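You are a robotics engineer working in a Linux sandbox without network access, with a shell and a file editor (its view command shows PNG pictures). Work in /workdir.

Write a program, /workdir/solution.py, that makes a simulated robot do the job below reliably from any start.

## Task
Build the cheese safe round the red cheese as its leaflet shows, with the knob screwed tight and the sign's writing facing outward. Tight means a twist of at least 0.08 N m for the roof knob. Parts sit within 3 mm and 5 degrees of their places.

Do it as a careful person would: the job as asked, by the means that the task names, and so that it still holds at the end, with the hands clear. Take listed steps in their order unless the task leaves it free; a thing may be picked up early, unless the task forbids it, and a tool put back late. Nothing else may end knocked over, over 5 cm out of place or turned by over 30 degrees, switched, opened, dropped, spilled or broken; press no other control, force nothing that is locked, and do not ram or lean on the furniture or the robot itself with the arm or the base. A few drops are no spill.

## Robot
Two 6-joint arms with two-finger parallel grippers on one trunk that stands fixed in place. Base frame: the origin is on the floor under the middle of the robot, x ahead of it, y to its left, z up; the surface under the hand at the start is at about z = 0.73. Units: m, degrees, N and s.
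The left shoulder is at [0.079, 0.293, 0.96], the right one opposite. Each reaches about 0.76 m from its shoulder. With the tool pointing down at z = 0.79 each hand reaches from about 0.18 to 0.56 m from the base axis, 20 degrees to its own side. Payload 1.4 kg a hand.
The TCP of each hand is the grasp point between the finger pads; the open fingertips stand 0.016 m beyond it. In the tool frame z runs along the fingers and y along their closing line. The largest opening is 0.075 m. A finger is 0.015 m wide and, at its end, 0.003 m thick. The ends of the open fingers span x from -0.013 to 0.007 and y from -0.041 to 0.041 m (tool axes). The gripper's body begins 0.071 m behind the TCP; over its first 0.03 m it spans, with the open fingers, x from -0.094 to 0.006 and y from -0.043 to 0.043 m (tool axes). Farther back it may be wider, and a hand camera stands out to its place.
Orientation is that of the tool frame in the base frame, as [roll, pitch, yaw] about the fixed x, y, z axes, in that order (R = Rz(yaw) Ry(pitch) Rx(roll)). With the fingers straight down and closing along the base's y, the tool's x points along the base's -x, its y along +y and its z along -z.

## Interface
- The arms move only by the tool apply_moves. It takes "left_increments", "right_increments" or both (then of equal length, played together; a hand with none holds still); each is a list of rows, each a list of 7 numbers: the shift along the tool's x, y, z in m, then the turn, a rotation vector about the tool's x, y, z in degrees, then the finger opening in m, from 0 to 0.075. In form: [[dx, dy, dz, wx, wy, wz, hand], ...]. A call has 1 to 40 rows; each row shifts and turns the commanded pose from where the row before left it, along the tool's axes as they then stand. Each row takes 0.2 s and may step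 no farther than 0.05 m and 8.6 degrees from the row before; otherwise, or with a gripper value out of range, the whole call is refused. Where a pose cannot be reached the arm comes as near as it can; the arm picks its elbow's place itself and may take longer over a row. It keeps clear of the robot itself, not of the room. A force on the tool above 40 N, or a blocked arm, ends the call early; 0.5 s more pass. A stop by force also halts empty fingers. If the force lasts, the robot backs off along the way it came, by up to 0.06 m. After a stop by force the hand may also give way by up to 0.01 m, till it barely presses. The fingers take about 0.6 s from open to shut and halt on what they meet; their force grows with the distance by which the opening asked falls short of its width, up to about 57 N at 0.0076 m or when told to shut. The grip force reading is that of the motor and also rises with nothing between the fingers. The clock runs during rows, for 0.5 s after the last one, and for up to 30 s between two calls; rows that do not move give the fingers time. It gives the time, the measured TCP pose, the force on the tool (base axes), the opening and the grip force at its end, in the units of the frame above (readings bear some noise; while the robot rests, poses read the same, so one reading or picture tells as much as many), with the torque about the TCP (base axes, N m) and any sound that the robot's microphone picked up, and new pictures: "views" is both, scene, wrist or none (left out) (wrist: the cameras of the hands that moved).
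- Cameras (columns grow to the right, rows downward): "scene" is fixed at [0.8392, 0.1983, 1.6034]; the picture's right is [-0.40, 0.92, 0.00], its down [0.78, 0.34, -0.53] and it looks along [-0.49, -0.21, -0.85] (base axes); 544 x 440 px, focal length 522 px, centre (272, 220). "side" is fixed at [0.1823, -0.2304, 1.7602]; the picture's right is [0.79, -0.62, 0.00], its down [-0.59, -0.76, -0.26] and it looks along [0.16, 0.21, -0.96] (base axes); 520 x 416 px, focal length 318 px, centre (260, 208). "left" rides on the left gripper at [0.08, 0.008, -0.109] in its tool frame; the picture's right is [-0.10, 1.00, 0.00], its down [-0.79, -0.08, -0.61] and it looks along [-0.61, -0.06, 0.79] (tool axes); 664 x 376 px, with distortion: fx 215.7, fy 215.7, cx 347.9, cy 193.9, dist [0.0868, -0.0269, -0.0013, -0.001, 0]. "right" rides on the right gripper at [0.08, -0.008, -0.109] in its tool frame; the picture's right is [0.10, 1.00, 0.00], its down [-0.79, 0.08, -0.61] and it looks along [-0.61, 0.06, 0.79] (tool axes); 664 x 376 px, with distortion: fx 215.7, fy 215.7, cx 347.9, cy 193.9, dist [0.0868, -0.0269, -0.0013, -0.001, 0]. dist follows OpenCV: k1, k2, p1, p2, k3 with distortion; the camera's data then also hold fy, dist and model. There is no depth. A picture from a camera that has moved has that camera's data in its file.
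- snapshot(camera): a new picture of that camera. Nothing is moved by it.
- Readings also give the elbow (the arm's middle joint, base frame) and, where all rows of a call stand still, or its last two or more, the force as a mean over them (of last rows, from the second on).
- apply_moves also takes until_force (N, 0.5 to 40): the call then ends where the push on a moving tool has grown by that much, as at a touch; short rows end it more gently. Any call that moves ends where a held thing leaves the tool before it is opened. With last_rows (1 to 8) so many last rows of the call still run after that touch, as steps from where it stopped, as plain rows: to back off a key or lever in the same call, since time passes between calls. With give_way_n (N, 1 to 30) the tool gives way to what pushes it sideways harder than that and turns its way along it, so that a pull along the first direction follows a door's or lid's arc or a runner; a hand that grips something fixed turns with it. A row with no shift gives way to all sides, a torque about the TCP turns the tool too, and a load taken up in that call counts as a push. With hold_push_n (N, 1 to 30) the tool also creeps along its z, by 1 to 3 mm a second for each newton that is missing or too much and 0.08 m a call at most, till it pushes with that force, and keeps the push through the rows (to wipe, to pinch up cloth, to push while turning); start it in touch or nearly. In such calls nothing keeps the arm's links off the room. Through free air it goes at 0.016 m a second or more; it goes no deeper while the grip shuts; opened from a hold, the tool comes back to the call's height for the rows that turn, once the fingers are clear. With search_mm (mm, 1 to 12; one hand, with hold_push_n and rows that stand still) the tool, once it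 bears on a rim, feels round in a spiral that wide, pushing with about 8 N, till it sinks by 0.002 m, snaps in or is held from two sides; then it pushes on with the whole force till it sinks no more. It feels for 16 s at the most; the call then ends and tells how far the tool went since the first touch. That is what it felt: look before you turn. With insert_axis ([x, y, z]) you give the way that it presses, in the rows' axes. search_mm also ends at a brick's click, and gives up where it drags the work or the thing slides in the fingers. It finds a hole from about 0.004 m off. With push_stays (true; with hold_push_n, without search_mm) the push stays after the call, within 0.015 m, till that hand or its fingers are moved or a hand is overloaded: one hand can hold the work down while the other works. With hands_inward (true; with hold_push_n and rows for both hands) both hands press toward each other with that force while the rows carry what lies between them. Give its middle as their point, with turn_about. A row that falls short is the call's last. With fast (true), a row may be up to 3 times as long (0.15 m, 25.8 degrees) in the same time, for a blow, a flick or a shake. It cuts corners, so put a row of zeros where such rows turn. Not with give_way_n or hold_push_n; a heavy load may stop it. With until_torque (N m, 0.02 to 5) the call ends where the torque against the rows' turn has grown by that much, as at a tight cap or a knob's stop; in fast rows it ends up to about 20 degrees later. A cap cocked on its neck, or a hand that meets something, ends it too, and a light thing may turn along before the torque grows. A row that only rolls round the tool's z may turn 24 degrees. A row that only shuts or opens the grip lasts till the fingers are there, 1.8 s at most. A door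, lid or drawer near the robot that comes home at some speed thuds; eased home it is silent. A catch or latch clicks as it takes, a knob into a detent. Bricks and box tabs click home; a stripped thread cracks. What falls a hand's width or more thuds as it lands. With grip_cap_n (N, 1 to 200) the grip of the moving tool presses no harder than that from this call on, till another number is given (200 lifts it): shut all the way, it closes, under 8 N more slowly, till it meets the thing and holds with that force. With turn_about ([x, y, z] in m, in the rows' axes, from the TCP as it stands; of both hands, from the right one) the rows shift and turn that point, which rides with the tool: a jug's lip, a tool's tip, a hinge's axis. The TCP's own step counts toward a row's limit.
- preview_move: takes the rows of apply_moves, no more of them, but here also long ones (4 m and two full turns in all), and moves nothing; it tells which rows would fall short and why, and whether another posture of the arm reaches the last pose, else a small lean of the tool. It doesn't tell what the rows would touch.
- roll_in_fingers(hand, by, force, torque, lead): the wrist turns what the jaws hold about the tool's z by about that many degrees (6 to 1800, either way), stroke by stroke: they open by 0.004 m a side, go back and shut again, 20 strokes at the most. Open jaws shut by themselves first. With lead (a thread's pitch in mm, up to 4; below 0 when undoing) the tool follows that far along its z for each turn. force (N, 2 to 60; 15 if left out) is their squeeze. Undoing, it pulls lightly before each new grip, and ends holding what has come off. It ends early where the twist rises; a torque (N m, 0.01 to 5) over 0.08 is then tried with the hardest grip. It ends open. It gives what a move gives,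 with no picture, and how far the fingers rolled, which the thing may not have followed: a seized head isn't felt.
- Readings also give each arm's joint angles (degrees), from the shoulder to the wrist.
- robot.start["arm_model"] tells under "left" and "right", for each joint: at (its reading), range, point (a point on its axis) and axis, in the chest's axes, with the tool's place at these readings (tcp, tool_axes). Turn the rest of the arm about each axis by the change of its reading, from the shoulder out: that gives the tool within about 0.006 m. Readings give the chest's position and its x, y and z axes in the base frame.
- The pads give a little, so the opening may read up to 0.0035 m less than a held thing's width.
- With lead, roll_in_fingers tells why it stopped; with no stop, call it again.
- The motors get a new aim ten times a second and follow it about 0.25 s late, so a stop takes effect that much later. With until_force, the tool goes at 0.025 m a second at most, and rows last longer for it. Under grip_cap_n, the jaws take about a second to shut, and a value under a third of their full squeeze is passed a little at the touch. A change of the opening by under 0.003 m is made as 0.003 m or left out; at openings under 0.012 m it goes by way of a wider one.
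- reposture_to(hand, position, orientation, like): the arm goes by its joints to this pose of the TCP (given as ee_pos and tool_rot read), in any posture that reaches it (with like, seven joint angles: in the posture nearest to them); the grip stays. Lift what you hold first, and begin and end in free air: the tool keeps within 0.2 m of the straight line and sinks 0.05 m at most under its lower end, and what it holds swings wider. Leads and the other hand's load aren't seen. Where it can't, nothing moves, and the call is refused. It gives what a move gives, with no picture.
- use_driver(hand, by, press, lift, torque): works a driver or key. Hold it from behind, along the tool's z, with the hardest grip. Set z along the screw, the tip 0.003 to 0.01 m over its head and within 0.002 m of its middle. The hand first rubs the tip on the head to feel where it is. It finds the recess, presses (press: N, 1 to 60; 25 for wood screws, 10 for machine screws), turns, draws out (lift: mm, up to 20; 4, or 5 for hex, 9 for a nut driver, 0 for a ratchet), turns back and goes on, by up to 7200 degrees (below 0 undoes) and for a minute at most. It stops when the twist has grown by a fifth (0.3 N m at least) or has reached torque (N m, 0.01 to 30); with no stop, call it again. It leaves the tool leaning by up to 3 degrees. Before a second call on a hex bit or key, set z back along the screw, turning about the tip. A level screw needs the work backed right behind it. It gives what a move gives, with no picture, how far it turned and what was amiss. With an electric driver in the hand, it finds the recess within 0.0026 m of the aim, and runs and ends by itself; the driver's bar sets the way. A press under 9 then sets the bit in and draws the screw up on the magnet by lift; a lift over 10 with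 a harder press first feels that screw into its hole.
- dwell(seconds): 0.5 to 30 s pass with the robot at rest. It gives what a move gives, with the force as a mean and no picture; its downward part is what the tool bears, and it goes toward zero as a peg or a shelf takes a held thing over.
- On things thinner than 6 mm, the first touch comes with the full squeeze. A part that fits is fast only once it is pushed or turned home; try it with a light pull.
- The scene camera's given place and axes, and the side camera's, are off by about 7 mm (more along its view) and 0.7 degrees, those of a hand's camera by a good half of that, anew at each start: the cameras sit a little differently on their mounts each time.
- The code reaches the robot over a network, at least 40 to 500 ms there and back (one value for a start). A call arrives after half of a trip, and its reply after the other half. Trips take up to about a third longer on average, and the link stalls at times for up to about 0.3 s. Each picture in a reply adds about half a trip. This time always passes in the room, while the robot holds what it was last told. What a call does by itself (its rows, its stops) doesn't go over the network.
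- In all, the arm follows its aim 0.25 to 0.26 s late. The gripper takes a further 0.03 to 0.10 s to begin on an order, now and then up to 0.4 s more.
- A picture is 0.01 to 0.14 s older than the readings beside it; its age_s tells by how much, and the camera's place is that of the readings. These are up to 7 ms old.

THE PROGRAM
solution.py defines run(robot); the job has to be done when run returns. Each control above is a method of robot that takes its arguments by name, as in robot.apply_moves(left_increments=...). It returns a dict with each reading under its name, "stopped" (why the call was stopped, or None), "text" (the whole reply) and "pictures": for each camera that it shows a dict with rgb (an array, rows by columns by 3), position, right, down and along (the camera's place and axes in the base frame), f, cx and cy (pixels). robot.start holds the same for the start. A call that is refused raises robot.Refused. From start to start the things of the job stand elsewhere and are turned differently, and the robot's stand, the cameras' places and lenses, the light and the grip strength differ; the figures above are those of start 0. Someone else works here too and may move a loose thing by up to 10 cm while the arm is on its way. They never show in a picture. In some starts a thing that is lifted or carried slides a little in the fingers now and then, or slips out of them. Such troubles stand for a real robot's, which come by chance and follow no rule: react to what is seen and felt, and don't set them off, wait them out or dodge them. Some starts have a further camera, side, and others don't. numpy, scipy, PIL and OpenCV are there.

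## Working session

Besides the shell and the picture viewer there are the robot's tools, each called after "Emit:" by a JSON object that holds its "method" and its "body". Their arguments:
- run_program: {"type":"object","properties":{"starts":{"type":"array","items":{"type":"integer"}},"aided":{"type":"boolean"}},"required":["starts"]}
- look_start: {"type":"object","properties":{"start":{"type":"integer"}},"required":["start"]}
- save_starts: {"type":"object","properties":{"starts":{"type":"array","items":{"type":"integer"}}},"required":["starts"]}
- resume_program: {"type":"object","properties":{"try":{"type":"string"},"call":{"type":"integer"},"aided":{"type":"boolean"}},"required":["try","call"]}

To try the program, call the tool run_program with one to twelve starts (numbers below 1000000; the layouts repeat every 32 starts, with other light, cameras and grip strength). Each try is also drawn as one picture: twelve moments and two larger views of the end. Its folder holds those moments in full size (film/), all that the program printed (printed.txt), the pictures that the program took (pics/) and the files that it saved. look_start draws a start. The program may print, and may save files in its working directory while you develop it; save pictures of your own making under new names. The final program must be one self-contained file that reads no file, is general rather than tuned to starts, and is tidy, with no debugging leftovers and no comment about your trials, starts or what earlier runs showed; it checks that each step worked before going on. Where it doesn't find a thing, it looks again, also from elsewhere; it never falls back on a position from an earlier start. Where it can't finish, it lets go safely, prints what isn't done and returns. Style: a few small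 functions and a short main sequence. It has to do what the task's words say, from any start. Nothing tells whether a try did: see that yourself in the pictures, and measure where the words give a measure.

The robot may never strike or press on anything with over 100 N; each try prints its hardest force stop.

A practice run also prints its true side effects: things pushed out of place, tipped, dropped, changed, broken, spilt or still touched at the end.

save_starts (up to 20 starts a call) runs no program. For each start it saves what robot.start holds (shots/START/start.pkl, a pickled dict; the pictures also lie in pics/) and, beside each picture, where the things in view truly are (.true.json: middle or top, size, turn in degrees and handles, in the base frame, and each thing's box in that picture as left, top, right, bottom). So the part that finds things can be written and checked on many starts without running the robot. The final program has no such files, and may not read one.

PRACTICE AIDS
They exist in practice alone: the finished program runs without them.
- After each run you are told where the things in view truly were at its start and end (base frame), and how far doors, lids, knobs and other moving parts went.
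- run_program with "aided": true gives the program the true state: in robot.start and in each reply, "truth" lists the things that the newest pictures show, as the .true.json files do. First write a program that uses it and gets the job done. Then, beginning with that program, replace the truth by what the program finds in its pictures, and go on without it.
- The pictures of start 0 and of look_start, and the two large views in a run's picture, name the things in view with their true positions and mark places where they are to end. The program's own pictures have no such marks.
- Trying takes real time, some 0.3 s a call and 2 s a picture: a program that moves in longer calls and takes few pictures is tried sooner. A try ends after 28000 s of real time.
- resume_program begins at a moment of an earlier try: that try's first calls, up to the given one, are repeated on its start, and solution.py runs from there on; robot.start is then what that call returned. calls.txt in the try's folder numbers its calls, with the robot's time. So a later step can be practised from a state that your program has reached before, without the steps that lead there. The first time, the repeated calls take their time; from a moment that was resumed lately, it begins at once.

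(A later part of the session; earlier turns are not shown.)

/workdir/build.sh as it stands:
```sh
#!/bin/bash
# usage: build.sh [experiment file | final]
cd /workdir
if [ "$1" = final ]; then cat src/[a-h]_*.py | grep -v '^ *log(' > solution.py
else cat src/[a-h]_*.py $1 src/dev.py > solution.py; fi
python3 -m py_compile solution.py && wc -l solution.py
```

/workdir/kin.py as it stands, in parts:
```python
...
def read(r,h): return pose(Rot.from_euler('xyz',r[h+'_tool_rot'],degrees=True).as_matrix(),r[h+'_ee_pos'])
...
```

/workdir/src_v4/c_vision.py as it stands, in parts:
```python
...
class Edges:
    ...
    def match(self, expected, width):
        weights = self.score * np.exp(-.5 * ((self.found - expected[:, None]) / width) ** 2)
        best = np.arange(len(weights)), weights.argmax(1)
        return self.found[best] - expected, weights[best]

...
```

```bash
cd /workdir; for s in 188 184 160 162 163 165; do echo "## $s"; ./sm.sh 041_start$s | cut -c1-170; done
```

```text
## 188
looking round@0
dish@10 -1 s0.9(0.6 0.5 -0.4) tb[-0.6 0.5 0.4]t0
making room@39
drawing the base near@39
cheese@39 1 s0.6(0.5 0.0 0.1) tb[0. -0.4 0.3]t0
post 1@68 R0.4 -1 s0.7(0.3 -0.3 0.1) tb[-0.3 0.5 0.6]t0
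post 2@104 R0.8 -1 s0.6(-0.2 -0.1 -0.2) tb[0.4 -0.1 1. ]t0
post 3@136 R0.9 14 15 15 15 -0 s0.7(-0.6 -0.0 -0.0) tb[0.8 0.2 0.8]t0
post 4@190 R0.8 -0 s0.6(0.1 -0.1 -0.1) tb[-0.2 0.4 0.9]t0
screen 1@224 R-0.7 95 96 95 95 96 R-0.3 96 96 -1 s0.6(0.2 -0.0 0.4) tb[1. -0.8 -0.4]t0
screen 2@297 R0.2 -1 s0.8(0.1 0.4 0.2) tb[-0.1 0.3 -0.3]t0
screen 3@335 R-0.6 -2 s0.8(-0.2 -0.3 0.4) tb[0.1 -0.5 -0.5]t0
screen 4@371 R-0.4 95 -1 s0.7(0.7 -0.3 -0.4) tb[0.6 -0.7 0.5]t0
roof@409 -0 s0.8(-0.1 -0.1 0.4) tb[0.1 0.4 -0.9]t0
knob@438 -1 s0.8(-0.2 0.1 0.6) tb[0.2 0.2 -0.6]t0
screwing@468 k18.2 9 3 12 13 6 12 9 4 9 2 6 8 11 11 8 5 9 10 8 8 k15.9 10 11 6 5 6 8 9 8 10 10 3 10 7 9 6 9 4 12 8 12 k13.5 10 4 3 11 8 8 6 6 2 11 5 5 18 49 k12.4 52
sign@608 -0 R-2.1 -1 s0.5(-0.4 0.3 0.5) tb[0.6 0.9 -0.6]t0
writing outward@668
clear@669
end real 1567 s cpu 161@671
## 184
looking round@0
dish@25 !!@32 the dish is not where it was; -2 s0.9(0.7 0.1 -0.5) tb[0.4 0.4 0.5]t0
making room@74
drawing the base near@74
cheese@74 0 s0.8(0.1 -0.3 0.3) tb[-0.4 0.4 0.2]t0
post 1@102 R0.5 -1 s0.8(0.3 -0.5 0.2) tb[-0.8 0.9 0.5]t0
post 2@139 R-0.1 -1 s0.6(0.3 -0.0 -0.3) tb[-0.4 0.2 1.1]t0
post 3@173 R0.6 -1 s0.8(-0.0 -0.2 -0.0) tb[-0.1 0.7 0.8]t0
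post 4@206 R4.3 15 15 15 15 15 R1.2 15 15 14 15 -0 s0.7(-0.6 -0.2 -0.0) tb[0.3 0.2 0.8]t0
screen 1@295 R-1.4 -2 s0.9(0.3 -0. 0.5) tb[0.6 0.3 -0.5]t0
screen 2@332 R-0.2 -2 s0.7(0.0 0.3 0.0) tb[0.8 0.6 -0. ]t0
screen 3@369 R0.4 95 95 95 95 95 R-0.5 95 94 95 -2 s0.8(-0.1 0.2 0.2) tb[0.7 0.1 -0.3]t0
screen 4@447 R-0.8 -2 s0.8(0.9 0.0 0.3) tb[0.3 -0.9 -0.4]t0
roof@481 -0 s0.7(-0.6 -0. 0.5) tb[0.3 0.1 -1. ]t0
knob@509 F125:5.9 F126:2.8 -0 s0.7(-0.5 -0.2 0.9) tb[0.1 0.3 -1. ]t0
screwing@542 k18.2 10 5 2 6 8 6 8 9 9 8 8 6 7 3 9 7 8 10 7 6 k15.8 9 11 5 11 10 5 6 2 8 7 10 9 8 3 7 8 3 9 6 8 k13.5 8 10 9 7 7 7 10 8 8 5 3 6 16 36 k12.4 35
sign@682 0 R-0.2 -0 s0.5(0.2 -0.9 0.5) tb[0.7 0.4 -0.6]t0
writing outward@745
clear@746
end real 1504 s cpu 187@748
## 160
looking round@0
dish@12 F13:-13.2 -3 s0.9(0.0 1.6 -0.8) tb[0.1 0.6 0.8]t0
making room@42
drawing the base near@42
cheese@56 2 1 0 s0.6(0.3 -1.2 -0.0) tb[-0.9 0.5 0.6]t0
post 1@94 R0.0 -0 s0.7(-0.1 0.2 -0.1) tb[-0.4 0.5 0.9]t0
post 2@130 R-2.6 0 s0.6(0.0 -0.0 -0.2) tb[-0.4 -0.3 1. ]t0
post 3@164 R-0.0 -0 s0.7(-0.2 -0.2 0.0) tb[-0.2 0.1 0.7]t0
post 4@198 R0.2 0 s0.6(0.0 0.3 0.1) tb[-0.3 0.5 0.6]t0
screen 1@232 R-0.2 95 95 -1 s0.8(0.7 0.0 0.1) tb[-1.1 0.9 -0.1]t0
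screen 2@275 R0.0 95 94 95 94 95 R-0.0 95 95 95 -1 s0.7(0.6 0.3 -0.0) tb[-0.1 -0.4 0.1]t0
screen 3@351 R-0.3 94 94 93 93 94 R0.3 95 94 95 -1 s0.7(0.1 0.4 -0.0) tb[0.6 0.2 0. ]t0
screen 4@426 R0.1 -1 s0.8(0.9 -0.2 -0.4) tb[-0.2 0.4 0.5]t0
roof@461 -0 s0.7(-0.0 -0.1 0.1) tb[0.3 -0.1 -0.7]t0
knob@489 !!@494 the right arm fell short; -0 s0.7(0.0 0. 0.2) tb[-1.2 -0. -0.3]t0
screwing@533 k18.1 6 10 3 8 10 11 4 7 9 7 7 3 k16.5 8 9 7 4 9 10 8 9 6 11 8 5 k14.5 4 8 3 9 10 7 8 -2 5 8 13 6 k12.9 7 11 5 6 7 18 29 k12.1 25
sign@689 0 R-0.7 -0 s0.4(0.3 -0.4 0.3) tb[-0.2 -0.2 -0.4]t0
writing outward@751
clear@752
end real 1546 s cpu 187@754
## 162
looking round@0
dish@14 -2 s0.9(-1.2 -0.6 -0.6) tb[0.2 -0.3 0.7]t0
making room@44
drawing the base near@44
cheese@58 1 1 s0.8(-0.2 0.2 0.1) tb[-0. 0.9 0.4]t0
post 1@90 R0.6 -0 s0.8(0.4 -0.2 0.0) tb[-0.1 0. 0.7]t0
post 2@126 R0.7 -0 s0.6(0.3 -0.2 -0.3) tb[0.5 1.2 1.1]t0
post 3@159 F53:2.9 R0.5 0 s0.8(0.4 -0.0 -0.0) tb[-0.3 0.3 0.8]t0
post 4@195 R0.6 -0 s0.7(0.3 0.2 0.3) tb[-0.4 0.2 0.4]t0
screen 1@228 R-0.0 94 95 95 95 95 R-0.1 95 95 95 96 95 R-0.4 95 94 95 95 94 R-0.2 -1 s0.9(1.0 -0.0 -0.0) tb[-0. -0.9 0. ]t0
screen 2@350 R-0.0 -2 s0.9(0.2 -0.0 -0.3) tb[0.2 0.2 0.4]t0
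screen 3@385 F90:-3.5 R0.2 -2 s0.8(-0.0 -0.2 -0.0) tb[-0.1 0.2 0. ]t0
screen 4@419 R0.6 -1 s0.9(0.9 -0.3 -0.3) tb[0.2 0.9 0.4]t0
roof@454 -1 s0.8(1.1 0.4 0.4) tb[-0.2 0.6 -0.9]t0
knob@483 -1 s0.9(1.1 0.4 0.6) tb[-0.2 -0.4 -0.7]t0
screwing@513 k18.0 10 3 8 8 7 8 8 7 9 7 9 4 3 7 9 1 k16.2 7 7 7 4 8 9 7 9 8 7 11 9 7 8 7 6 k14.5 5 10 9 5 7 11 7 7 6 9 8 7 4 7 6 10 k12.7 8 4 10 9 7 25 k11.9 21
sign@676 R-0.0 -0 s0.5(0.3 -0.8 0.3) tb[0.3 0.3 -0.3]t0
writing outward@709
clear@710
end real 1511 s cpu 163@712
## 163
looking round@0
dish@15 -1 s0.8(-0.5 0.7 -0.7) tb[-0.4 0.3 0.7]t0
making room@45 1
drawing the base near@72
cheese@86 !!@100 stopped in row 6 (right hand): the held thing left t; 1 0 s0.7(-0.5 -1.3 -0.1) tb[-0.8 0.7 0.6]t0
post 1@142 R-0.1 -1 s0.8(0.5 -0.3 0.1) tb[-0.7 0.6 0.6]t0
post 2@177 R0.6 -0 s0.6(0.3 -0.1 -0.0) tb[0. 0.7 0.8]t0
post 3@211 R0.1 -0 s0.7(-0.2 0.0 -0.0) tb[-0.4 0.6 0.8]t0
post 4@244 R0.3 -0 s0.6(0.2 0.0 0.3) tb[0.1 -0.3 0.4]t0
screen 1@278 R0.0 -1 s0.8(0.3 -0.0 0.3) tb[0. 0.2 -0.3]t0
screen 2@315 R-1.3 -2 s0.8(0.7 -0.2 -0.1) tb[0.3 -0.1 0.1]t0
screen 3@350 R-0.9 -2 s0.8(-0.0 -0.4 0.0) tb[0.8 0.2 -0. ]t0
screen 4@386 R-0.0 -1 s0.9(0.8 -0.0 -0.3) tb[-0.3 -0.6 0.3]t0
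roof@421 F116:-6.1 -0 s0.7(-0.5 1.0 0.5) tb[-0.4 -0.6 -1.1]t0
knob@450 -0 s0.8(-0.7 1.1 0.7) tb[-0.1 -0.7 -0.7]t0
screwing@481 k18.0 3 9 9 8 11 9 4 8 -2 2 9 4 k15.4 8 8 6 11 5 7 7 10 9 7 8 7 k14.6 3 9 8 7 9 2 7 6 5 5 15 7 k13.0 4 9 6 5 7 8 8 20 k12.1 41
sign@643 R-0.1 -0 s0.3(-0.0 -0.5 0.4) tb[-0.2 0.6 -0.5]t0
writing outward@678
clear@679
end real 1466 s cpu 183@681
## 165
looking round@0
dish@12 -2 s0.9(0.7 1.2 -0.6) tb[-0.7 -0.2 0.6]t0
making room@42 1
drawing the base near@69
cheese@83 !!@90 the cheese is not where it was; 2 1 s0.7(0.3 -1.3 0.3) tb[-0.1 0.3 0.2]t0
post 1@131 R0.4 -0 s0.8(-0.2 0.2 -0.1) tb[0. 0.9 0.9]t0
post 2@166 R0.6 -0 s0.6(0.3 -0.0 -0.1) tb[-0.2 0.8 0.9]t0
post 3@199 F64:-3.1 R3.6 -0 s0.6(0.1 0.2 0.4) tb[-0.4 0.2 0.3]t0
post 4@233 R0.8 -0 s0.6(0.0 -0.0 0.5) tb[-0.1 0.5 0.2]t0
screen 1@266 R-0.7 94 93 -2 s0.9(0.5 -0.0 -0.4) tb[0.5 1.7 0.5]t0
screen 2@310 R-0.6 -2 s0.8(0.7 -0.4 0.0) tb[-0.3 0.4 -0.1]t0
screen 3@345 R-0.5 95 -2 s0.8(-0.0 -0.0 0.0) tb[-0.3 0.2 -0.1]t0
screen 4@385 R0.2 -1 s0.8(0.8 -0.1 -0.2) tb[0.1 -0.2 0.2]t0
roof@421 -0 s0.7(0.9 0.6 0.1) tb[0.2 0.9 -0.7]t0
knob@449 -1 s0.7(0.3 0.4 0.6) tb[-0. 0.3 -0.7]t0
screwing@478 k18.3 5 6 8 6 4 10 6 7 10 5 6 8 6 5 4 3 k15.9 7 6 7 7 7 10 9 7 8 12 7 7 5 8 9 6 k14.0 8 9 8 6 3 12 4 9 4 8 7 16 30 k12.1 23
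sign@617 R0.1 -1 s0.4(0.1 0.5 0.6) tb[0.5 0.4 -0.6]t0
writing outward@648
clear@649
end real 1395 s cpu 174@651
```

```bash
cd /workdir && for s in 166 168 170 173 176 181; do echo "## $s"; ./sm.sh 041_start$s | cut -c1-170; done
```

```text
## 166
looking round@0
dish@11 -1 s0.9(-0.1 1.3 -0.8) tb[0.2 -0.1 0.8]t0
making room@44 1
drawing the base near@69
cheese@82 1 1 0 s0.6(-0.6 -1.1 -0.1) tb[-0.6 0.5 0.6]t0
post 1@120 R-0.0 15 -0 s0.7(0.2 -0.2 -0.1) tb[-0. -0.1 0.9]t0
post 2@161 R0.9 0 s0.6(-0.2 -0.2 -0.5) tb[0.3 0. 1.3]t0
post 3@195 R0.1 -0 s0.7(0.0 -0.2 0.1) tb[0.1 -0. 0.6]t0
post 4@228 R0.3 0 s0.7(0.2 -0.1 0.1) tb[-0.2 0.2 0.6]t0
screen 1@262 R-0.1 -1 s0.9(1.1 -0.2 0.0) tb[-0.6 0.2 -0. ]t0
screen 2@298 R-0.3 -1 s0.9(0.6 -0.1 -0.1) tb[-0.6 -0.1 0.1]t0
screen 3@333 R0.0 -1 s0.8(-0.0 -0.1 -0.0) tb[0.9 -0.3 0. ]t0
screen 4@369 R0.3 -0 s0.8(1.1 -0.2 -0.4) tb[-0.5 0.3 0.5]t0
roof@405 -1 s0.7(0.7 -0.6 0.0) tb[-0.1 -0.2 -0.6]t0
knob@434 -1 s0.8(0.6 -0.6 0.3) tb[0. -0.2 -0.4]t0
screwing@464 k18.2 3 9 5 9 3 5 6 5 9 4 12 -1 k16.3 2 2 6 8 9 8 6 5 4 5 9 6 k14.7 5 4 8 8 7 5 7 7 3 4 6 7 k13.1 5 6 3 10 5 14 26 k12. 28
sign@621 0 R-0.6 -0 s0.7(0.3 -0.3 0.2) tb[-0.1 -0.3 -0.3]t0
writing outward@682
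clear@683
end real 1544 s cpu 174@685
## 168
looking round@0
dish@17 -1 s0.9(1.4 0.6 -0.8) tb[-0.4 0.3 0.8]t0
making room@48
drawing the base near@48
cheese@63 1 s0.7(0.5 0.8 0.2) tb[-0.4 1. 0.3]t0
post 1@93 R-0.3 15 0 s0.8(0.3 0.1 -0.0) tb[-0.9 1. 0.8]t0
post 2@135 R-0.4 16 -0 s0.7(0.1 0.1 -0.0) tb[-0.1 0.7 0.8]t0
post 3@174 R0.3 0 s0.7(0.0 0.4 0.2) tb[-0.2 1. 0.5]t0
post 4@207 R0.2 -0 s0.7(-0.1 0.2 0.3) tb[0.2 0.8 0.4]t0
screen 1@239 R-0.5 -2 s0.9(0.4 -0.0 0.4) tb[0.6 1. -0.5]t0
screen 2@276 R-0.4 96 94 96 94 95 R-0.2 96 -2 s0.8(1.1 0.3 0.1) tb[0.7 0.5 -0.1]t0
screen 3@344 R-0.4 -2 s0.8(-0.1 -0.0 0.0) tb[0.7 -0.3 -0.1]t0
screen 4@380 R0.2 95 95 -1 s0.9(1.0 -0.2 -0.5) tb[0.8 0.7 0.5]t0
roof@425 -0 s0.8(1.0 0.2 0.6) tb[0.4 0.1 -1.1]t0
knob@454 -0 s0.8(1.0 0.2 0.7) tb[0.4 0.1 -0.8]t0
screwing@489 k17.9 11 7 5 12 7 9 8 8 7 9 9 6 k16.5 7 12 8 7 6 7 8 7 4 10 11 4 k14.9 7 13 7 6 8 7 10 8 6 8 9 5 k13.2 7 8 10 8 7 7 9 10 4 14 26 k11.7 38
sign@654 R0.3 -1 s0.5(-0.4 0.7 0.2) tb[-0.7 0.8 -0.2]t0
writing outward@685
clear@686
end real 1405 s cpu 157@688
## 170
looking round@0
dish@9 -2 s0.9(-0.0 1.0 -0.6) tb[0.1 -0.2 0.6]t0
making room@38 1
drawing the base near@65
cheese@79 1 s0.7(0.4 -0.2 0.0) tb[-0.5 -0.4 0.5]t0
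post 1@109 R-0.3 -0 s0.8(0.4 0.0 -0.1) tb[-0.3 0.1 0.9]t0
post 2@145 R0.3 -0 s0.7(-0.2 0.1 -0.1) tb[-0.3 0.4 0.9]t0
post 3@178 F57:-3.4 F58:3.8 R0.4 0 s0.7(0.2 0.0 0.0) tb[-0.4 0.2 0.7]t0
post 4@212 R0.2 -0 s0.7(0.2 0.0 0.0) tb[-0.1 0.2 0.6]t0
screen 1@245 R0.3 -1 s0.8(0.4 -0.0 -0.0) tb[-0.2 1.4 0.1]t0
screen 2@282 F81:-4.0 R-0.4 -1 s0.8(1.1 -0.1 -0.4) tb[-0.1 -0.4 0.5]t0
screen 3@317 R0.2 -1 s0.7(0.0 -0.0 -0.1) tb[0.3 -0.5 0.1]t0
screen 4@352 F97:3.5 F98:-3.4 R0.5 -0 s0.8(1.3 -0.3 -0.6) tb[0. 0.8 0.6]t0
roof@389 -0 s0.7(1.0 0.6 0.2) tb[-0.1 0.6 -0.8]t0
knob@417 -1 s0.8(1.1 0.8 0.4) tb[-0.1 0.3 -0.5]t0
screwing@448 k18.2 10 8 8 8 6 7 7 8 5 6 8 9 6 3 7 5 k16.5 15 5 6 4 7 12 11 8 8 11 5 4 9 9 5 3 k14.4 5 7 2 6 8 8 8 10 5 7 9 7 6 9 5 7 k12.9 2 8 12 6 6 35 k12.2 26
sign@609 R-0.5 -1 s0.6(0.1 -0.3 0.3) tb[-0.1 -0.2 -0.3]t0
writing outward@642
clear@643
end real 1390 s cpu 170@645
## 173
looking round@0
dish@10 -0 s0.9(0.8 0.4 -0.1) tb[0.4 -0.4 0.1]t0
making room@40 !!@44 no way to hold the knob; F26:-9.4 1
drawing the base near@81
cheese@95 !!@102 the cheese is not where it was; T-6.0 0 s0.6(-0.4 1.0 -0.0) tb[0.3 0.3 0.5]t0
post 1@141 R-0.3 -1 s0.8(0.5 0.0 0.1) tb[-0.5 -0.3 0.6]t0
post 2@176 R0.6 -0 s0.7(0.1 0.0 -0.6) tb[0.3 1. 1.4]t0
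post 3@210 R-0.2 -0 s0.7(0.5 -0.1 0.2) tb[-0.6 0.3 0.6]t0
post 4@243 R0.5 -0 s0.4(0.3 0.4 -0.1) tb[-0.1 0.1 0.8]t0
screen 1@277 R-0.6 94 -1 s0.9(0.6 -0.0 -0.2) tb[-0.3 1.1 0.3]t0
screen 2@317 R-1.4 -2 s0.8(0.3 0.2 0.1) tb[-0.4 -0.1 -0.1]t0
screen 3@353 R-1.0 94 -1 s0.8(-0.0 -0.0 -0.1) tb[0.3 -0. 0.1]t0
screen 4@392 R-0.1 -1 s0.8(0.4 0.0 -0.3) tb[0.4 0.1 0.4]t0
roof@428 -0 s0.7(0.7 0.2 -0.0) tb[0.1 -0.3 -0.4]t0
knob@458 -1 s0.8(0.6 0.2 0.2) tb[0.6 -0.3 -0.2]t0
screwing@488 k18.2 8 8 3 7 8 7 7 9 4 8 7 8 8 14 6 4 k16.6 12 8 6 7 10 6 7 8 9 9 7 6 8 8 10 6 k14.7 6 10 14 7 6 8 9 5 7 10 10 7 4 8 6 6 k12.9 8 6 13 32 k12.5 32
sign@643 -0 R0.1 0 s0.5(0.1 -0.5 0.2) tb[-0. 0.9 -0.2]t0
writing outward@706
clear@707
end real 1494 s cpu 203@709
## 176
looking round@0
dish@12 -1 s0.8(-0.0 -0.9 -0.3) tb[0.2 0. 0.3]t0
making room@43
drawing the base near@43
cheese@60 T-7.1 1 0 s0.7(0.3 -0.5 0.1) tb[-0.7 0.3 0.4]t0
post 1@93 R0.4 -0 s0.8(0.3 0.4 -0.5) tb[-0.9 0.3 1.3]t0
post 2@130 R0.3 15 16 16 16 16 R-1.3 15 15 15 -0 s0.7(0.0 0.0 0.0) tb[0.5 0.8 0.7]t0
post 3@208 R1.3 15 15 15 15 -0 s0.7(-0.4 -0.2 0.2) tb[-0.4 -0.5 0.5]t0
post 4@263 R1.1 -0 s0.7(0.3 0.0 0.2) tb[-0.1 0.4 0.5]t0
screen 1@296 R-1.3 95 -3 s0.7(0.2 -0.0 0.0) tb[0.7 1. -0.1]t0
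screen 2@335 R-0.4 -3 s0.7(0.4 0.0 0.1) tb[-0.2 0.7 -0.1]t0
screen 3@371 R-0.1 -3 s0.6(0.1 -0.3 0.0) tb[1.3 -0.2 -0. ]t0
screen 4@406 R0.2 -2 s0.7(0.6 0.0 -0.1) tb[0.2 -0.1 0.2]t0
roof@442 -0 s0.8(0.9 -0.0 0.4) tb[-0.5 -0.3 -0.9]t0
knob@471 !!@475 the knob is not where it was; -0 s0.8(0.6 0.1 0.6) tb[-0.3 -0.2 -0.6]t0
screwing@513 k18.1 8 11 9 6 9 7 8 11 11 9 12 6 k16.6 7 11 11 8 7 3 9 10 9 6 7 9 k14.7 6 10 7 7 9 8 10 8 4 9 8 8 k13.3 7 9 8 9 12 19 k12.3 38
sign@669 R0.3 -2 s0.4(0.3 0.1 0.3) tb[0.2 0.8 -0.4]t0
writing outward@703
clear@704
end real 1545 s cpu 184@706
## 181
looking round@0
dish@12 -0 s0.9(0.4 -0.4 -0.7) tb[-0.5 0.3 0.7]t0
making room@42 !!@48 the knob is not where it was; 1
drawing the base near@83
cheese@97 1 1 0 s0.6(0.2 -0.5 -0.) tb[-0.2 0.4 0.5]t0
post 1@134 R1.0 0 s0.7(0.2 0.2 0.0) tb[0.2 0.3 0.7]t0
post 2@172 R0.3 -0 s0.6(-0.1 0.3 -0.0) tb[-0.5 0.1 0.8]t0
post 3@207 R0.1 0 s0.6(-0.3 -0.0 0.3) tb[-0.1 0.3 0.4]t0
post 4@241 F72:-4.5 R5.4 0 s0.7(-0.0 -0.0 0.1) tb[-0.7 0.6 0.6]t0
screen 1@276 R-0.2 -1 s0.8(0.6 -0.0 0.2) tb[-0.4 -0.3 -0.2]t0
screen 2@311 R0.3 -1 s0.9(0.0 -0.1 -0.0) tb[-0.6 -0.4 0.1]t0
screen 3@346 F97:-2.9 R0.0 -1 s0.9(0.0 0.0 0.1) tb[0.4 -0.8 -0.1]t0
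screen 4@380 R-0.3 -1 s0.8(1.1 -0.2 -0.5) tb[-0.6 -1.6 0.6]t0
roof@416 -0 s0.7(1.0 0.4 0.4) tb[0.1 -0.2 -1. ]t0
knob@444 -0 s0.7(0.7 0.3 0.8) tb[-0.4 0.1 -0.9]t0
screwing@475 k18.3 9 7 8 8 4 7 9 6 5 7 5 8 8 7 4 9 k15.7 8 7 5 2 6 10 9 9 7 9 6 4 4 7 7 2 k13.5 5 8 6 8 9 8 11 5 10 6 8 16 35 k12.0 36
sign@613 3 F151:-4.9 R4.4 -1 s0.5(-0.0 -0.7 0.5) tb[0.3 0.2 -0.5]t0
writing outward@675
clear@676
end real 1456 s cpu 190@678
```

```bash
cd /workdir && cat > cnt.py <<'E'
import glob,re,collections,sys
for run in sys.argv[1:]:
    P=[];S=[]
    for d in sorted(glob.glob('runs/%s_start*'%run)):
        try: L=open(d+'/dev.log').read().split('\n')
        except: continue
        cur=None;n=0
        for l in L:
            m=re.match(r'\[(\d+)\] (.*)',l)
            if not m: continue
            t=m[2].strip()
            if t.startswith('====='):
                if cur and n:
                    (P if cur.startswith('post') else S if cur.startswith('screen') else []).append(n)
                cur=t[6:];n=0
            if t.startswith('tried'): n+=1
    import numpy as np
    if P: print(run,'posts',len(P),'first %.2f'%np.mean(np.array(P)==1),sorted(P)[::-1][:10],'| screens',len(S),'first %.2f'%np.mean(np.array(S)==1),sorted(S)[::-1][:14])
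E
python3 cnt.py 028 029 030 031 032 033 035 036 037 041; diff <(cat src_v11/f_hands.py) src/f_hands.py; diff src_v11/d_arm.py src/d_arm.py
```

```text
028 posts 32 first 0.84 [16, 7, 5, 3, 2, 1, 1, 1, 1, 1] | screens 32 first 0.75 [16, 4, 4, 3, 3, 2, 2, 2, 1, 1, 1, 1, 1, 1]
029 posts 28 first 0.71 [10, 8, 4, 2, 2, 2, 2, 2, 1, 1] | screens 28 first 0.64 [16, 5, 5, 5, 4, 4, 2, 2, 2, 2, 1, 1, 1, 1]
032 posts 32 first 0.72 [5, 5, 5, 5, 4, 3, 2, 2, 2, 1] | screens 32 first 0.66 [7, 6, 5, 5, 3, 3, 3, 2, 2, 2, 2, 1, 1, 1]
033 posts 48 first 0.81 [7, 6, 3, 2, 2, 2, 2, 2, 2, 1] | screens 48 first 0.79 [7, 6, 5, 4, 4, 3, 3, 2, 2, 2, 1, 1, 1, 1]
035 posts 20 first 0.65 [8, 5, 5, 3, 3, 2, 2, 1, 1, 1] | screens 20 first 0.75 [5, 4, 2, 2, 2, 1, 1, 1, 1, 1, 1, 1, 1, 1]
036 posts 29 first 0.79 [5, 3, 3, 2, 2, 2, 1, 1, 1, 1] | screens 28 first 0.64 [8, 8, 4, 4, 2, 2, 2, 2, 2, 2, 1, 1, 1, 1]
037 posts 48 first 0.79 [5, 5, 3, 3, 3, 2, 2, 2, 2, 2] | screens 48 first 0.69 [6, 4, 4, 4, 4, 3, 2, 2, 2, 2, 2, 2, 2, 2]
041 posts 48 first 0.85 [10, 9, 5, 5, 2, 2, 2, 1, 1, 1] | screens 48 first 0.71 [16, 9, 9, 9, 8, 7, 3, 3, 3, 2, 2, 2, 2, 2]
41,42c41,45
<     """Finds a part where it was last seen, where it was taken from or anywhere else, and sees it from close by."""
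<     hints = [T for T in (part.pose, part.source) if T is not None]
---
>     """Finds a part where it was last seen, taken from or taken to, or anywhere else, and sees it from close by."""
>     last, hints = part.pose, [T for T in (part.pose, part.source, part.goal) if T is not None]
>     if last is not None:
>         x, y, _ = apply(last, part.middle)
>         hints += [part.resting(pose(last[:3, :3]), x, y, z) for z in bench.supports(part, x, y)]
48a52
>     part.pose = last
149c153
<         if before - height < .4 * step and height - level > 6:
---
>         if abs(before - height) < .4 * step and height - level > (6 if height < 2.5 else 11):
151c155
<         way, drift = [], miss[:2].clip(-2.5, 2.5) * (height > 1.5)
---
>         way, drift = [], .7 * miss[:2].clip(-3, 3) * (height > 1.5)
169c173
<     sunk = sink(arm, mouth @ at(x=-7), 22, 26)
---
>     sunk = sink(arm, mouth @ at(*arm.held.beside), 22, 26)
209c213
<     if depth >= DEEP:
---
>     if depth >= DEEP and host is bench.base:
244c248
<     """Opens the fingers and lifts the hand off."""
---
>     """Opens the fingers, at first only a little so as not to flick the part, and lifts the hand off."""
246c250,251
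<     arm.fingers(min(arm.width + 21, 75))
---
>     for opening in arm.width + np.array([4, 21]):
>         arm.fingers(min(opening, 75))
254,259c259,261
<     for some in (pictures, *zip(pictures)):
<         part.pose = bench.base.pose @ seat
<         fit = bench.refit(some, [part], doubt, .3 if depth >= DEEP else .4)
<         log('settled', part.name, fit and fit.match, show(gap(bench.base.pose @ seat, part.pose)), off(part))
<         if fit:
<             break
---
>     part.pose = bench.base.pose @ seat
>     fit = bench.refit(pictures, [part], doubt, .3 if depth >= DEEP else .4)
>     log('settled', part.name, fit and fit.match, show(gap(bench.base.pose @ seat, part.pose)), off(part))
274c276
<     seat = inv(host.pose) @ home
---
>     seat, part.goal = inv(host.pose) @ home, home
292c294,295
<                 lift(arm, 20)
---
>                 with suppress(Stopped):
>                     lift(arm, 20)
212c212
<         for back, height in product((0, 14), range(100, 310, 30)):
---
>         for back, height in product((0, 14, 8), range(100, 310, 30)):
251c251
<         """Comes to rest at the command, in free air; after a stop this tells where the robot's command lies."""
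---
>         """Comes to rest in free air, which also tells where the robot's command lies, as is needed after a stop."""
253,255c253,254
<         expected = self.chain(self.q + self.bend(self.q))[0]
<         if not self.in_step or norm(gap(self.command, expected)[:3]) > 3:
<             self.command, self.in_step = expected, True
---
>         miss = gap(self.command, self.chain(self.q + self.bend(self.q))[0])
>         self.command, self.in_step = nudged(self.command, miss * (.2 if self.in_step else 1)), True
```

```bash
cd /workdir && awk '/===== screen 1/,/===== screen 2/' runs/041_start162/dev.log | grep -E "follow|sink|tried|fit .* refit|grip " | cut -c1-210 | head -70
```

```text
[228] grip screen left [ 0.  0. 88.] lean 50 head -90 -90 merit 31
[231]    fit 65 refit:screen m 0.91 n 143 [-0.04  0.03 -0.16 -0.1   0.09  0.05]
[238]    follow 68 screen m 0.88 [ 1.28 -0.07  0.15  0.08 -0.03  0.23] true-believed [-0.3 -0.2  0.5] yaw -90.0 tilt 0 0.88/105 0.81/99 0.79/88 0.78/124 0.81/108 0.82/91
[242]    fit 69 refit:base m 0.88 n 198 [-0.11 -0.14 -0.    0.   -0.   -0.03]
[243]    follow 69 screen m 0.93 [-0.1   0.59 -0.1   0.15 -0.08 -0.35] true-believed [-0.5  0.4  0.2] yaw -90.0 tilt 0 0.93/188 0.94/186 0.80/174 0.79/173 0.92/191 0.92/176
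[248] sink [ 1.53 -2.24  0.05 -0.48 -0.48  0.01] level -8 true-believed [-0.   0.6 -0. ] yaw -90.0 tilt 1
[252] sink [ 3.9  -3.32 -0.81 -0.83 -1.07 -0.1 ] level -10 true-believed [0.1 0.4 0.8] yaw -90.0 tilt 1
[252] tried 94.2 true-believed [0.1 0.4 0.8] yaw -90.0 tilt 1
[256] sink [ 2.11 -3.76 -0.12 -0.87 -0.74 -0.17] level -10 true-believed [0.4 1.1 0.1] yaw -90.0 tilt 1
[256] tried 94.9 true-believed [0.4 1.1 0.1] yaw -90.0 tilt 1
[260] sink [ 5.53 -2.32 -0.13 -0.57 -1.38 -0.12] level -10 true-believed [0.6 1.2 0.1] yaw -90.0 tilt 2
[260] tried 94.9 true-believed [0.6 1.2 0.1] yaw -90.0 tilt 2
[264] sink [ 5.   -2.13  0.02 -0.54 -1.66 -0.01] level -10 true-believed [0.3 0.9 0. ] yaw -90.0 tilt 2
[264] tried 95.0 true-believed [0.3 0.9 0. ] yaw -90.0 tilt 2
[268] sink [ 1.15 -1.26  0.12 -0.56 -0.81  0.01] level -10 true-believed [-0.2  1.  -0.1] yaw -90.0 tilt 1
[268] tried 95.1 true-believed [-0.2  1.  -0.1] yaw -90.0 tilt 1
[271]    fit 71 refit:base m 0.87 n 179 [-0.16 -0.2  -0.    0.   -0.    0.  ]
[272]    follow 71 screen m 0.94 [-0.11  0.31  0.18  0.13  0.07  0.01] true-believed [-1.   0.5 -0. ] yaw -90.0 tilt 0 0.94/198 0.94/193 0.83/176 0.80/179 0.93/199 0.94/193
[277] sink [ 2.63 -3.37  0.07 -0.67 -0.62  0.03] level -8 true-believed [-0.8  0.8  0.9] yaw -90.0 tilt 1
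[281] sink [ 4.26 -3.6  -0.37 -0.7  -1.13 -0.18] level -10 true-believed [-0.1  0.3  0.4] yaw -90.0 tilt 1
[281] tried 94.6 true-believed [-0.1  0.3  0.4] yaw -90.0 tilt 1
[285] sink [ 3.13 -5.22 -0.05 -1.29 -0.7  -0.32] level -10 true-believed [-0.6 -0.5  0.1] yaw -90.0 tilt 1
[285] tried 94.9 true-believed [-0.6 -0.5  0.1] yaw -90.0 tilt 1
[289] sink [ 2.42 -3.95 -0.34 -1.06 -0.86 -0.31] level -10 true-believed [-0.1 -0.4  0.4] yaw -90.0 tilt 1
[289] tried 94.7 true-believed [-0.1 -0.4  0.4] yaw -90.0 tilt 1
[293] sink [ 6.64 -3.6   0.55 -0.63 -1.6  -0.19] level -10 true-believed [0.  1.  0.5] yaw -90.0 tilt 2
[293] tried 95.5 true-believed [0.  1.  0.5] yaw -90.0 tilt 2
[297] sink [ 1.82 -3.89 -0.4  -0.75 -0.42  0.25] level -10 true-believed [-0.1  2.   1.4] yaw -89.0 tilt 1
[297] tried 94.6 true-believed [-0.1  2.   1.4] yaw -89.0 tilt 1
[300]    fit 73 refit:base m 0.89 n 198 [ 0.06 -0.03 -0.    0.    0.   -0.11]
[301]    follow 73 screen m 0.91 [-0.01  0.27  0.25  0.1   0.    0.01] true-believed [-0.2  0.1 -0.4] yaw -90.0 tilt 1 0.91/199 0.91/195 0.81/174 0.77/186 0.91/199 0.92/193
[306] sink [ 1.51 -2.71  0.43 -0.73 -0.23  0.13] level -8 true-believed [-0.1  0.2 -0.4] yaw -90.0 tilt 1
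[310] sink [ 3.25 -4.84 -0.14 -1.12 -1.05 -0.38] level -10 true-believed [0.4 1.2 0.2] yaw -90.0 tilt 2
[310] tried 94.9 true-believed [0.4 1.2 0.2] yaw -90.0 tilt 2
[314] sink [ 2.6  -3.05 -0.55 -0.56 -0.68  0.08] level -10 true-believed [0.1 1.3 0.6] yaw -90.0 tilt 1
[314] tried 94.5 true-believed [0.1 1.3 0.6] yaw -90.0 tilt 1
[318] sink [ 2.01 -4.79  0.14 -1.04 -0.7  -0.35] level -10 true-believed [0.1 1.  0.9] yaw -90.0 tilt 1
[318] tried 95.1 true-believed [0.1 1.  0.9] yaw -90.0 tilt 1
[322] sink [ 5.85 -4.36 -0.14 -1.07 -1.27 -0.06] level -10 true-believed [-0.5  1.5  1.2] yaw -90.0 tilt 2
[322] tried 94.9 true-believed [-0.5  1.5  1.2] yaw -90.0 tilt 2
[326] sink [ 1.72 -1.41 -0.73 -0.57 -0.69 -0.03] level -10 true-believed [-0.6  0.7  0.7] yaw -90.0 tilt 1
[326] tried 94.3 true-believed [-0.6  0.7  0.7] yaw -90.0 tilt 1
[329]    fit 75 refit:base m 0.89 n 199 [-0.03 -0.   -0.    0.    0.    0.01]
[330]    follow 75 screen m 0.93 [-0.05  0.77  0.6   0.34  0.06 -0.04] true-believed [-0.   0.1 -0.5] yaw -90.0 tilt 1 0.93/193 0.94/190 0.81/176 0.79/184 0.94/181 0.94/180
[335] sink [ 1.57 -4.01  0.24 -0.92 -0.28 -0.25] level -8 true-believed [-0.1  0.4 -0.2] yaw -90.0 tilt 1
[344] sink [  1.37  -1.52 -95.79  -0.67  -0.49   0.08] level -111 true-believed [-0.7  1.1  0.8] yaw -90.0 tilt 0
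[344] tried -0.8 true-believed [-0.7  1.1  0.8] yaw -90.0 tilt 0
[349]    fit 77 refit:base m 0.77 n 560 [-0.04  0.03 -0.    0.    0.   -0.02]
[350]    fit 77 refit:screen m 0.99 n 79 [ 1.31 -0.   -0.01 -0.05  0.27  0.15]
```

```bash
cd /workdir && awk '/===== screen 1/,/===== screen 2/' runs/041_start162/dev.log | grep -E "step|sink|tried|rows" | cut -c1-170 | sed -n '12,62p'
```

```text
[240] left 1 rows  tool [ -0.25  73.23 245.15] lag [1.87 1.49 3.76] F [-0.6  0.5 -0.4] w 6.0 t 499.8
[241] left 9 rows  tool [ -1.72  72.59 239.33] lag [ 0.35  0.79 -2.2 ] F [ 7.  -1.5  2. ] w 6.0 t 502.3
[242] left 1 rows {'views': 'wrist'} tool [ -1.63  72.7  238.93] lag [ 0.35  0.79 -2.38] F [ 0.7 -0.1  0.1] w 6.0 t 503.3
[243] right 1 rows {'views': 'wrist'} tool [-105.12 -153.93  160.43] lag [-0.78 -1.89  0.24] F [-1.9 -0.6 -0.2] w 0.0 t 504.4
[244] left 13 rows  tool [ -9.06  71.29 230.41] lag [-0.14  0.03 -1.47] F [ 8.9 -1.1  2.4] w 6.0 t 508.6
[244]    step [-0.22  0.11 11.89  0.23  0.17 -0.04] level 12
[245] left 2 rows  tool [ -9.35  71.7  224.63] lag [-0.55  0.59 -2.17] F [ 5.   0.1 -0.3] w 6.0 t 509.8
[245]    step [-0.81  0.58  6.1   0.27  0.36  0.04] level 7
[246] left 2 rows  tool [ -7.83  71.05 221.36] lag [ 0.37  0.28 -0.33] F [-1.1  0.2 -0.3] w 6.0 t 510.9
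[246]    step [ 1.2  -0.15  2.83  0.22  0.04  0.02] level 2
[247] left 2 rows  tool [ -8.09  70.75 218.24] lag [ 0.97 -0.06  1.62] F [-1.8  0.6  1.3] w 6.0 t 512.0
[247]    step [ 1.29 -0.82 -0.29 -0.02 -0.18  0.03] level -3
[248] left 2 rows  tool [ -8.33  70.05 218.58] lag [ 0.67 -0.75  7.1 ] F [ 6.3 -1.4  3.3] w 6.0 t 513.1
[248]    step [ 1.53 -2.24  0.05 -0.48 -0.48  0.01] level -8
[248] sink [ 1.53 -2.24  0.05 -0.48 -0.48  0.01] level -8 true-believed [-0.   0.6 -0. ] yaw -90.0 tilt 1
[249] left 16 rows  tool [ -1.93  71.26 225.1 ] lag [-0.05  0.07  0.35] F [11.4 -2.9  2. ] w 6.0 t 517.1
[249]    step [ 0.29 -0.14  6.52  0.08 -0.07  0.08] level 5
[250] left 2 rows  tool [ -2.19  71.   218.47] lag [-0.06 -0.37 -1.22] F [ 4.3 -1.5  0.3] w 6.0 t 518.2
[250]    step [-0.27 -0.35 -0.1   0.11  0.11  0.06] level 0
[251] left 2 rows  tool [ -0.33  69.91 218.19] lag [ 1.75 -1.4   3.68] F [ 8.4 -2.1  3.9] w 6.0 t 519.4
[251]    step [ 2.66 -2.28 -0.39 -0.42 -0.57 -0.1 ] level -5
[252] left 2 rows  tool [  0.13  69.5  217.75] lag [ 2.16 -1.73  8.39] F [ 4.9 -1.6  4.1] w 6.0 t 520.5
[252]    step [ 3.9  -3.32 -0.81 -0.83 -1.07 -0.1 ] level -10
[252] sink [ 3.9  -3.32 -0.81 -0.83 -1.07 -0.1 ] level -10 true-believed [0.1 0.4 0.8] yaw -90.0 tilt 1
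[252] tried 94.2 true-believed [0.1 0.4 0.8] yaw -90.0 tilt 1
[253] left 16 rows  tool [ -2.55  72.44 223.82] lag [ 0.2   0.53 -0.9 ] F [ 3.2 -1.1  0.6] w 6.0 t 524.4
[253]    step [ 0.19  0.31  5.24  0.09  0.11 -0.04] level 5
[254] left 2 rows  tool [ -2.32  71.77 219.28] lag [ 0.52  0.03 -0.4 ] F [ 4.3 -0.7  1. ] w 6.0 t 525.5
[254]    step [ 0.42 -0.33  0.71  0.11  0.11  0.06] level 0
[255] left 2 rows  tool [ -2.54  70.4  218.56] lag [ 0.23 -1.3   4.  ] F [-0.6  1.   2. ] w 6.0 t 526.7
[255]    step [ 0.9  -2.31 -0.02 -0.28 -0.34 -0.11] level -5
[256] left 2 rows  tool [ -1.97  69.88 218.45] lag [ 0.74 -1.81  8.94] F [3.2 0.3 2.7] w 6.0 t 527.8
[256]    step [ 2.11 -3.76 -0.12 -0.87 -0.74 -0.17] level -10
[256] sink [ 2.11 -3.76 -0.12 -0.87 -0.74 -0.17] level -10 true-believed [0.4 1.1 0.1] yaw -90.0 tilt 1
[256] tried 94.9 true-believed [0.4 1.1 0.1] yaw -90.0 tilt 1
[257] left 16 rows  tool [ -1.55  70.8  222.58] lag [ 0.2   1.2  -2.18] F [ 7.7 -1.6  1.3] w 6.0 t 531.8
[257]    step [0.28 1.16 4.01 0.22 0.09 0.05] level 5
[258] left 2 rows  tool [ -1.11  69.94 218.91] lag [ 0.84  1.14 -0.76] F [ 0.9 -0.5  0.8] w 6.0 t 532.9
[258]    step [ 1.11  0.24  0.33  0.17 -0.16 -0.04] level 0
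[259] left 2 rows  tool [ -0.03  68.55 218.74] lag [ 1.85 -0.27  4.28] F [4.7 0.1 2. ] w 6.0 t 534.0
[259]    step [ 3.35 -1.99  0.18 -0.36 -0.91 -0.03] level -5
[260] left 2 rows  tool [  1.39  68.55 218.43] lag [ 3.36 -0.2   9.09] F [ 4.4 -0.9  3.1] w 6.0 t 535.1
[260]    step [ 5.53 -2.32 -0.13 -0.57 -1.38 -0.12] level -10
[260] sink [ 5.53 -2.32 -0.13 -0.57 -1.38 -0.12] level -10 true-believed [0.6 1.2 0.1] yaw -90.0 tilt 2
[260] tried 94.9 true-believed [0.6 1.2 0.1] yaw -90.0 tilt 2
[261] left 16 rows  tool [  0.2   73.64 221.44] lag [ 0.94  0.88 -3.34] F [ 6.1 -1.7  0.8] w 6.0 t 539.1
[261]    step [ 0.93  1.05  2.87  0.29  0.13 -0.02] level 5
[262] left 2 rows  tool [  0.67  72.47 219.07] lag [ 2.08  0.56 -0.54] F [ 4.1 -1.7  0.9] w 6.0 t 540.2
[262]    step [ 2.23 -0.58  0.5  -0.01 -0.4  -0.12] level 0
[263] left 2 rows  tool [  2.42  71.88 218.64] lag [ 3.79 -0.11  4.28] F [ 6.4 -1.1  3.9] w 6.0 t 541.3
[263]    step [ 5.1  -1.7   0.07 -0.34 -1.11 -0.1 ] level -5
```

```bash
cd /workdir && cp -r src src_v12 && ./build.sh final && python3 unused.py; awk 'length>120{print FILENAME": "FNR": "length}' solution.py; grep -n "log(\|truth\|show(\|off(" solution.py; python3 -m pyflakes solution.py 2>/dev/null; cp solution.py final_v2.py
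```

```text
1465 solution.py
undefined set()
unused {'__init__', None, '_'}
unused attrs set()
[(28, 'find_board'), (28, 'best_grip'), (26, '__init__'), (24, '__init__'), (23, 'play'), (22, 'try_round'), (22, 'screw_knob'), (22, 'cast'), (21, 'pick'), (21, '__init__'), (20, 'stroke'), (20, 'patches')]
264:    red, green, blue = np.moveaxis(np.log(rgb + 12), -1, 0)
```

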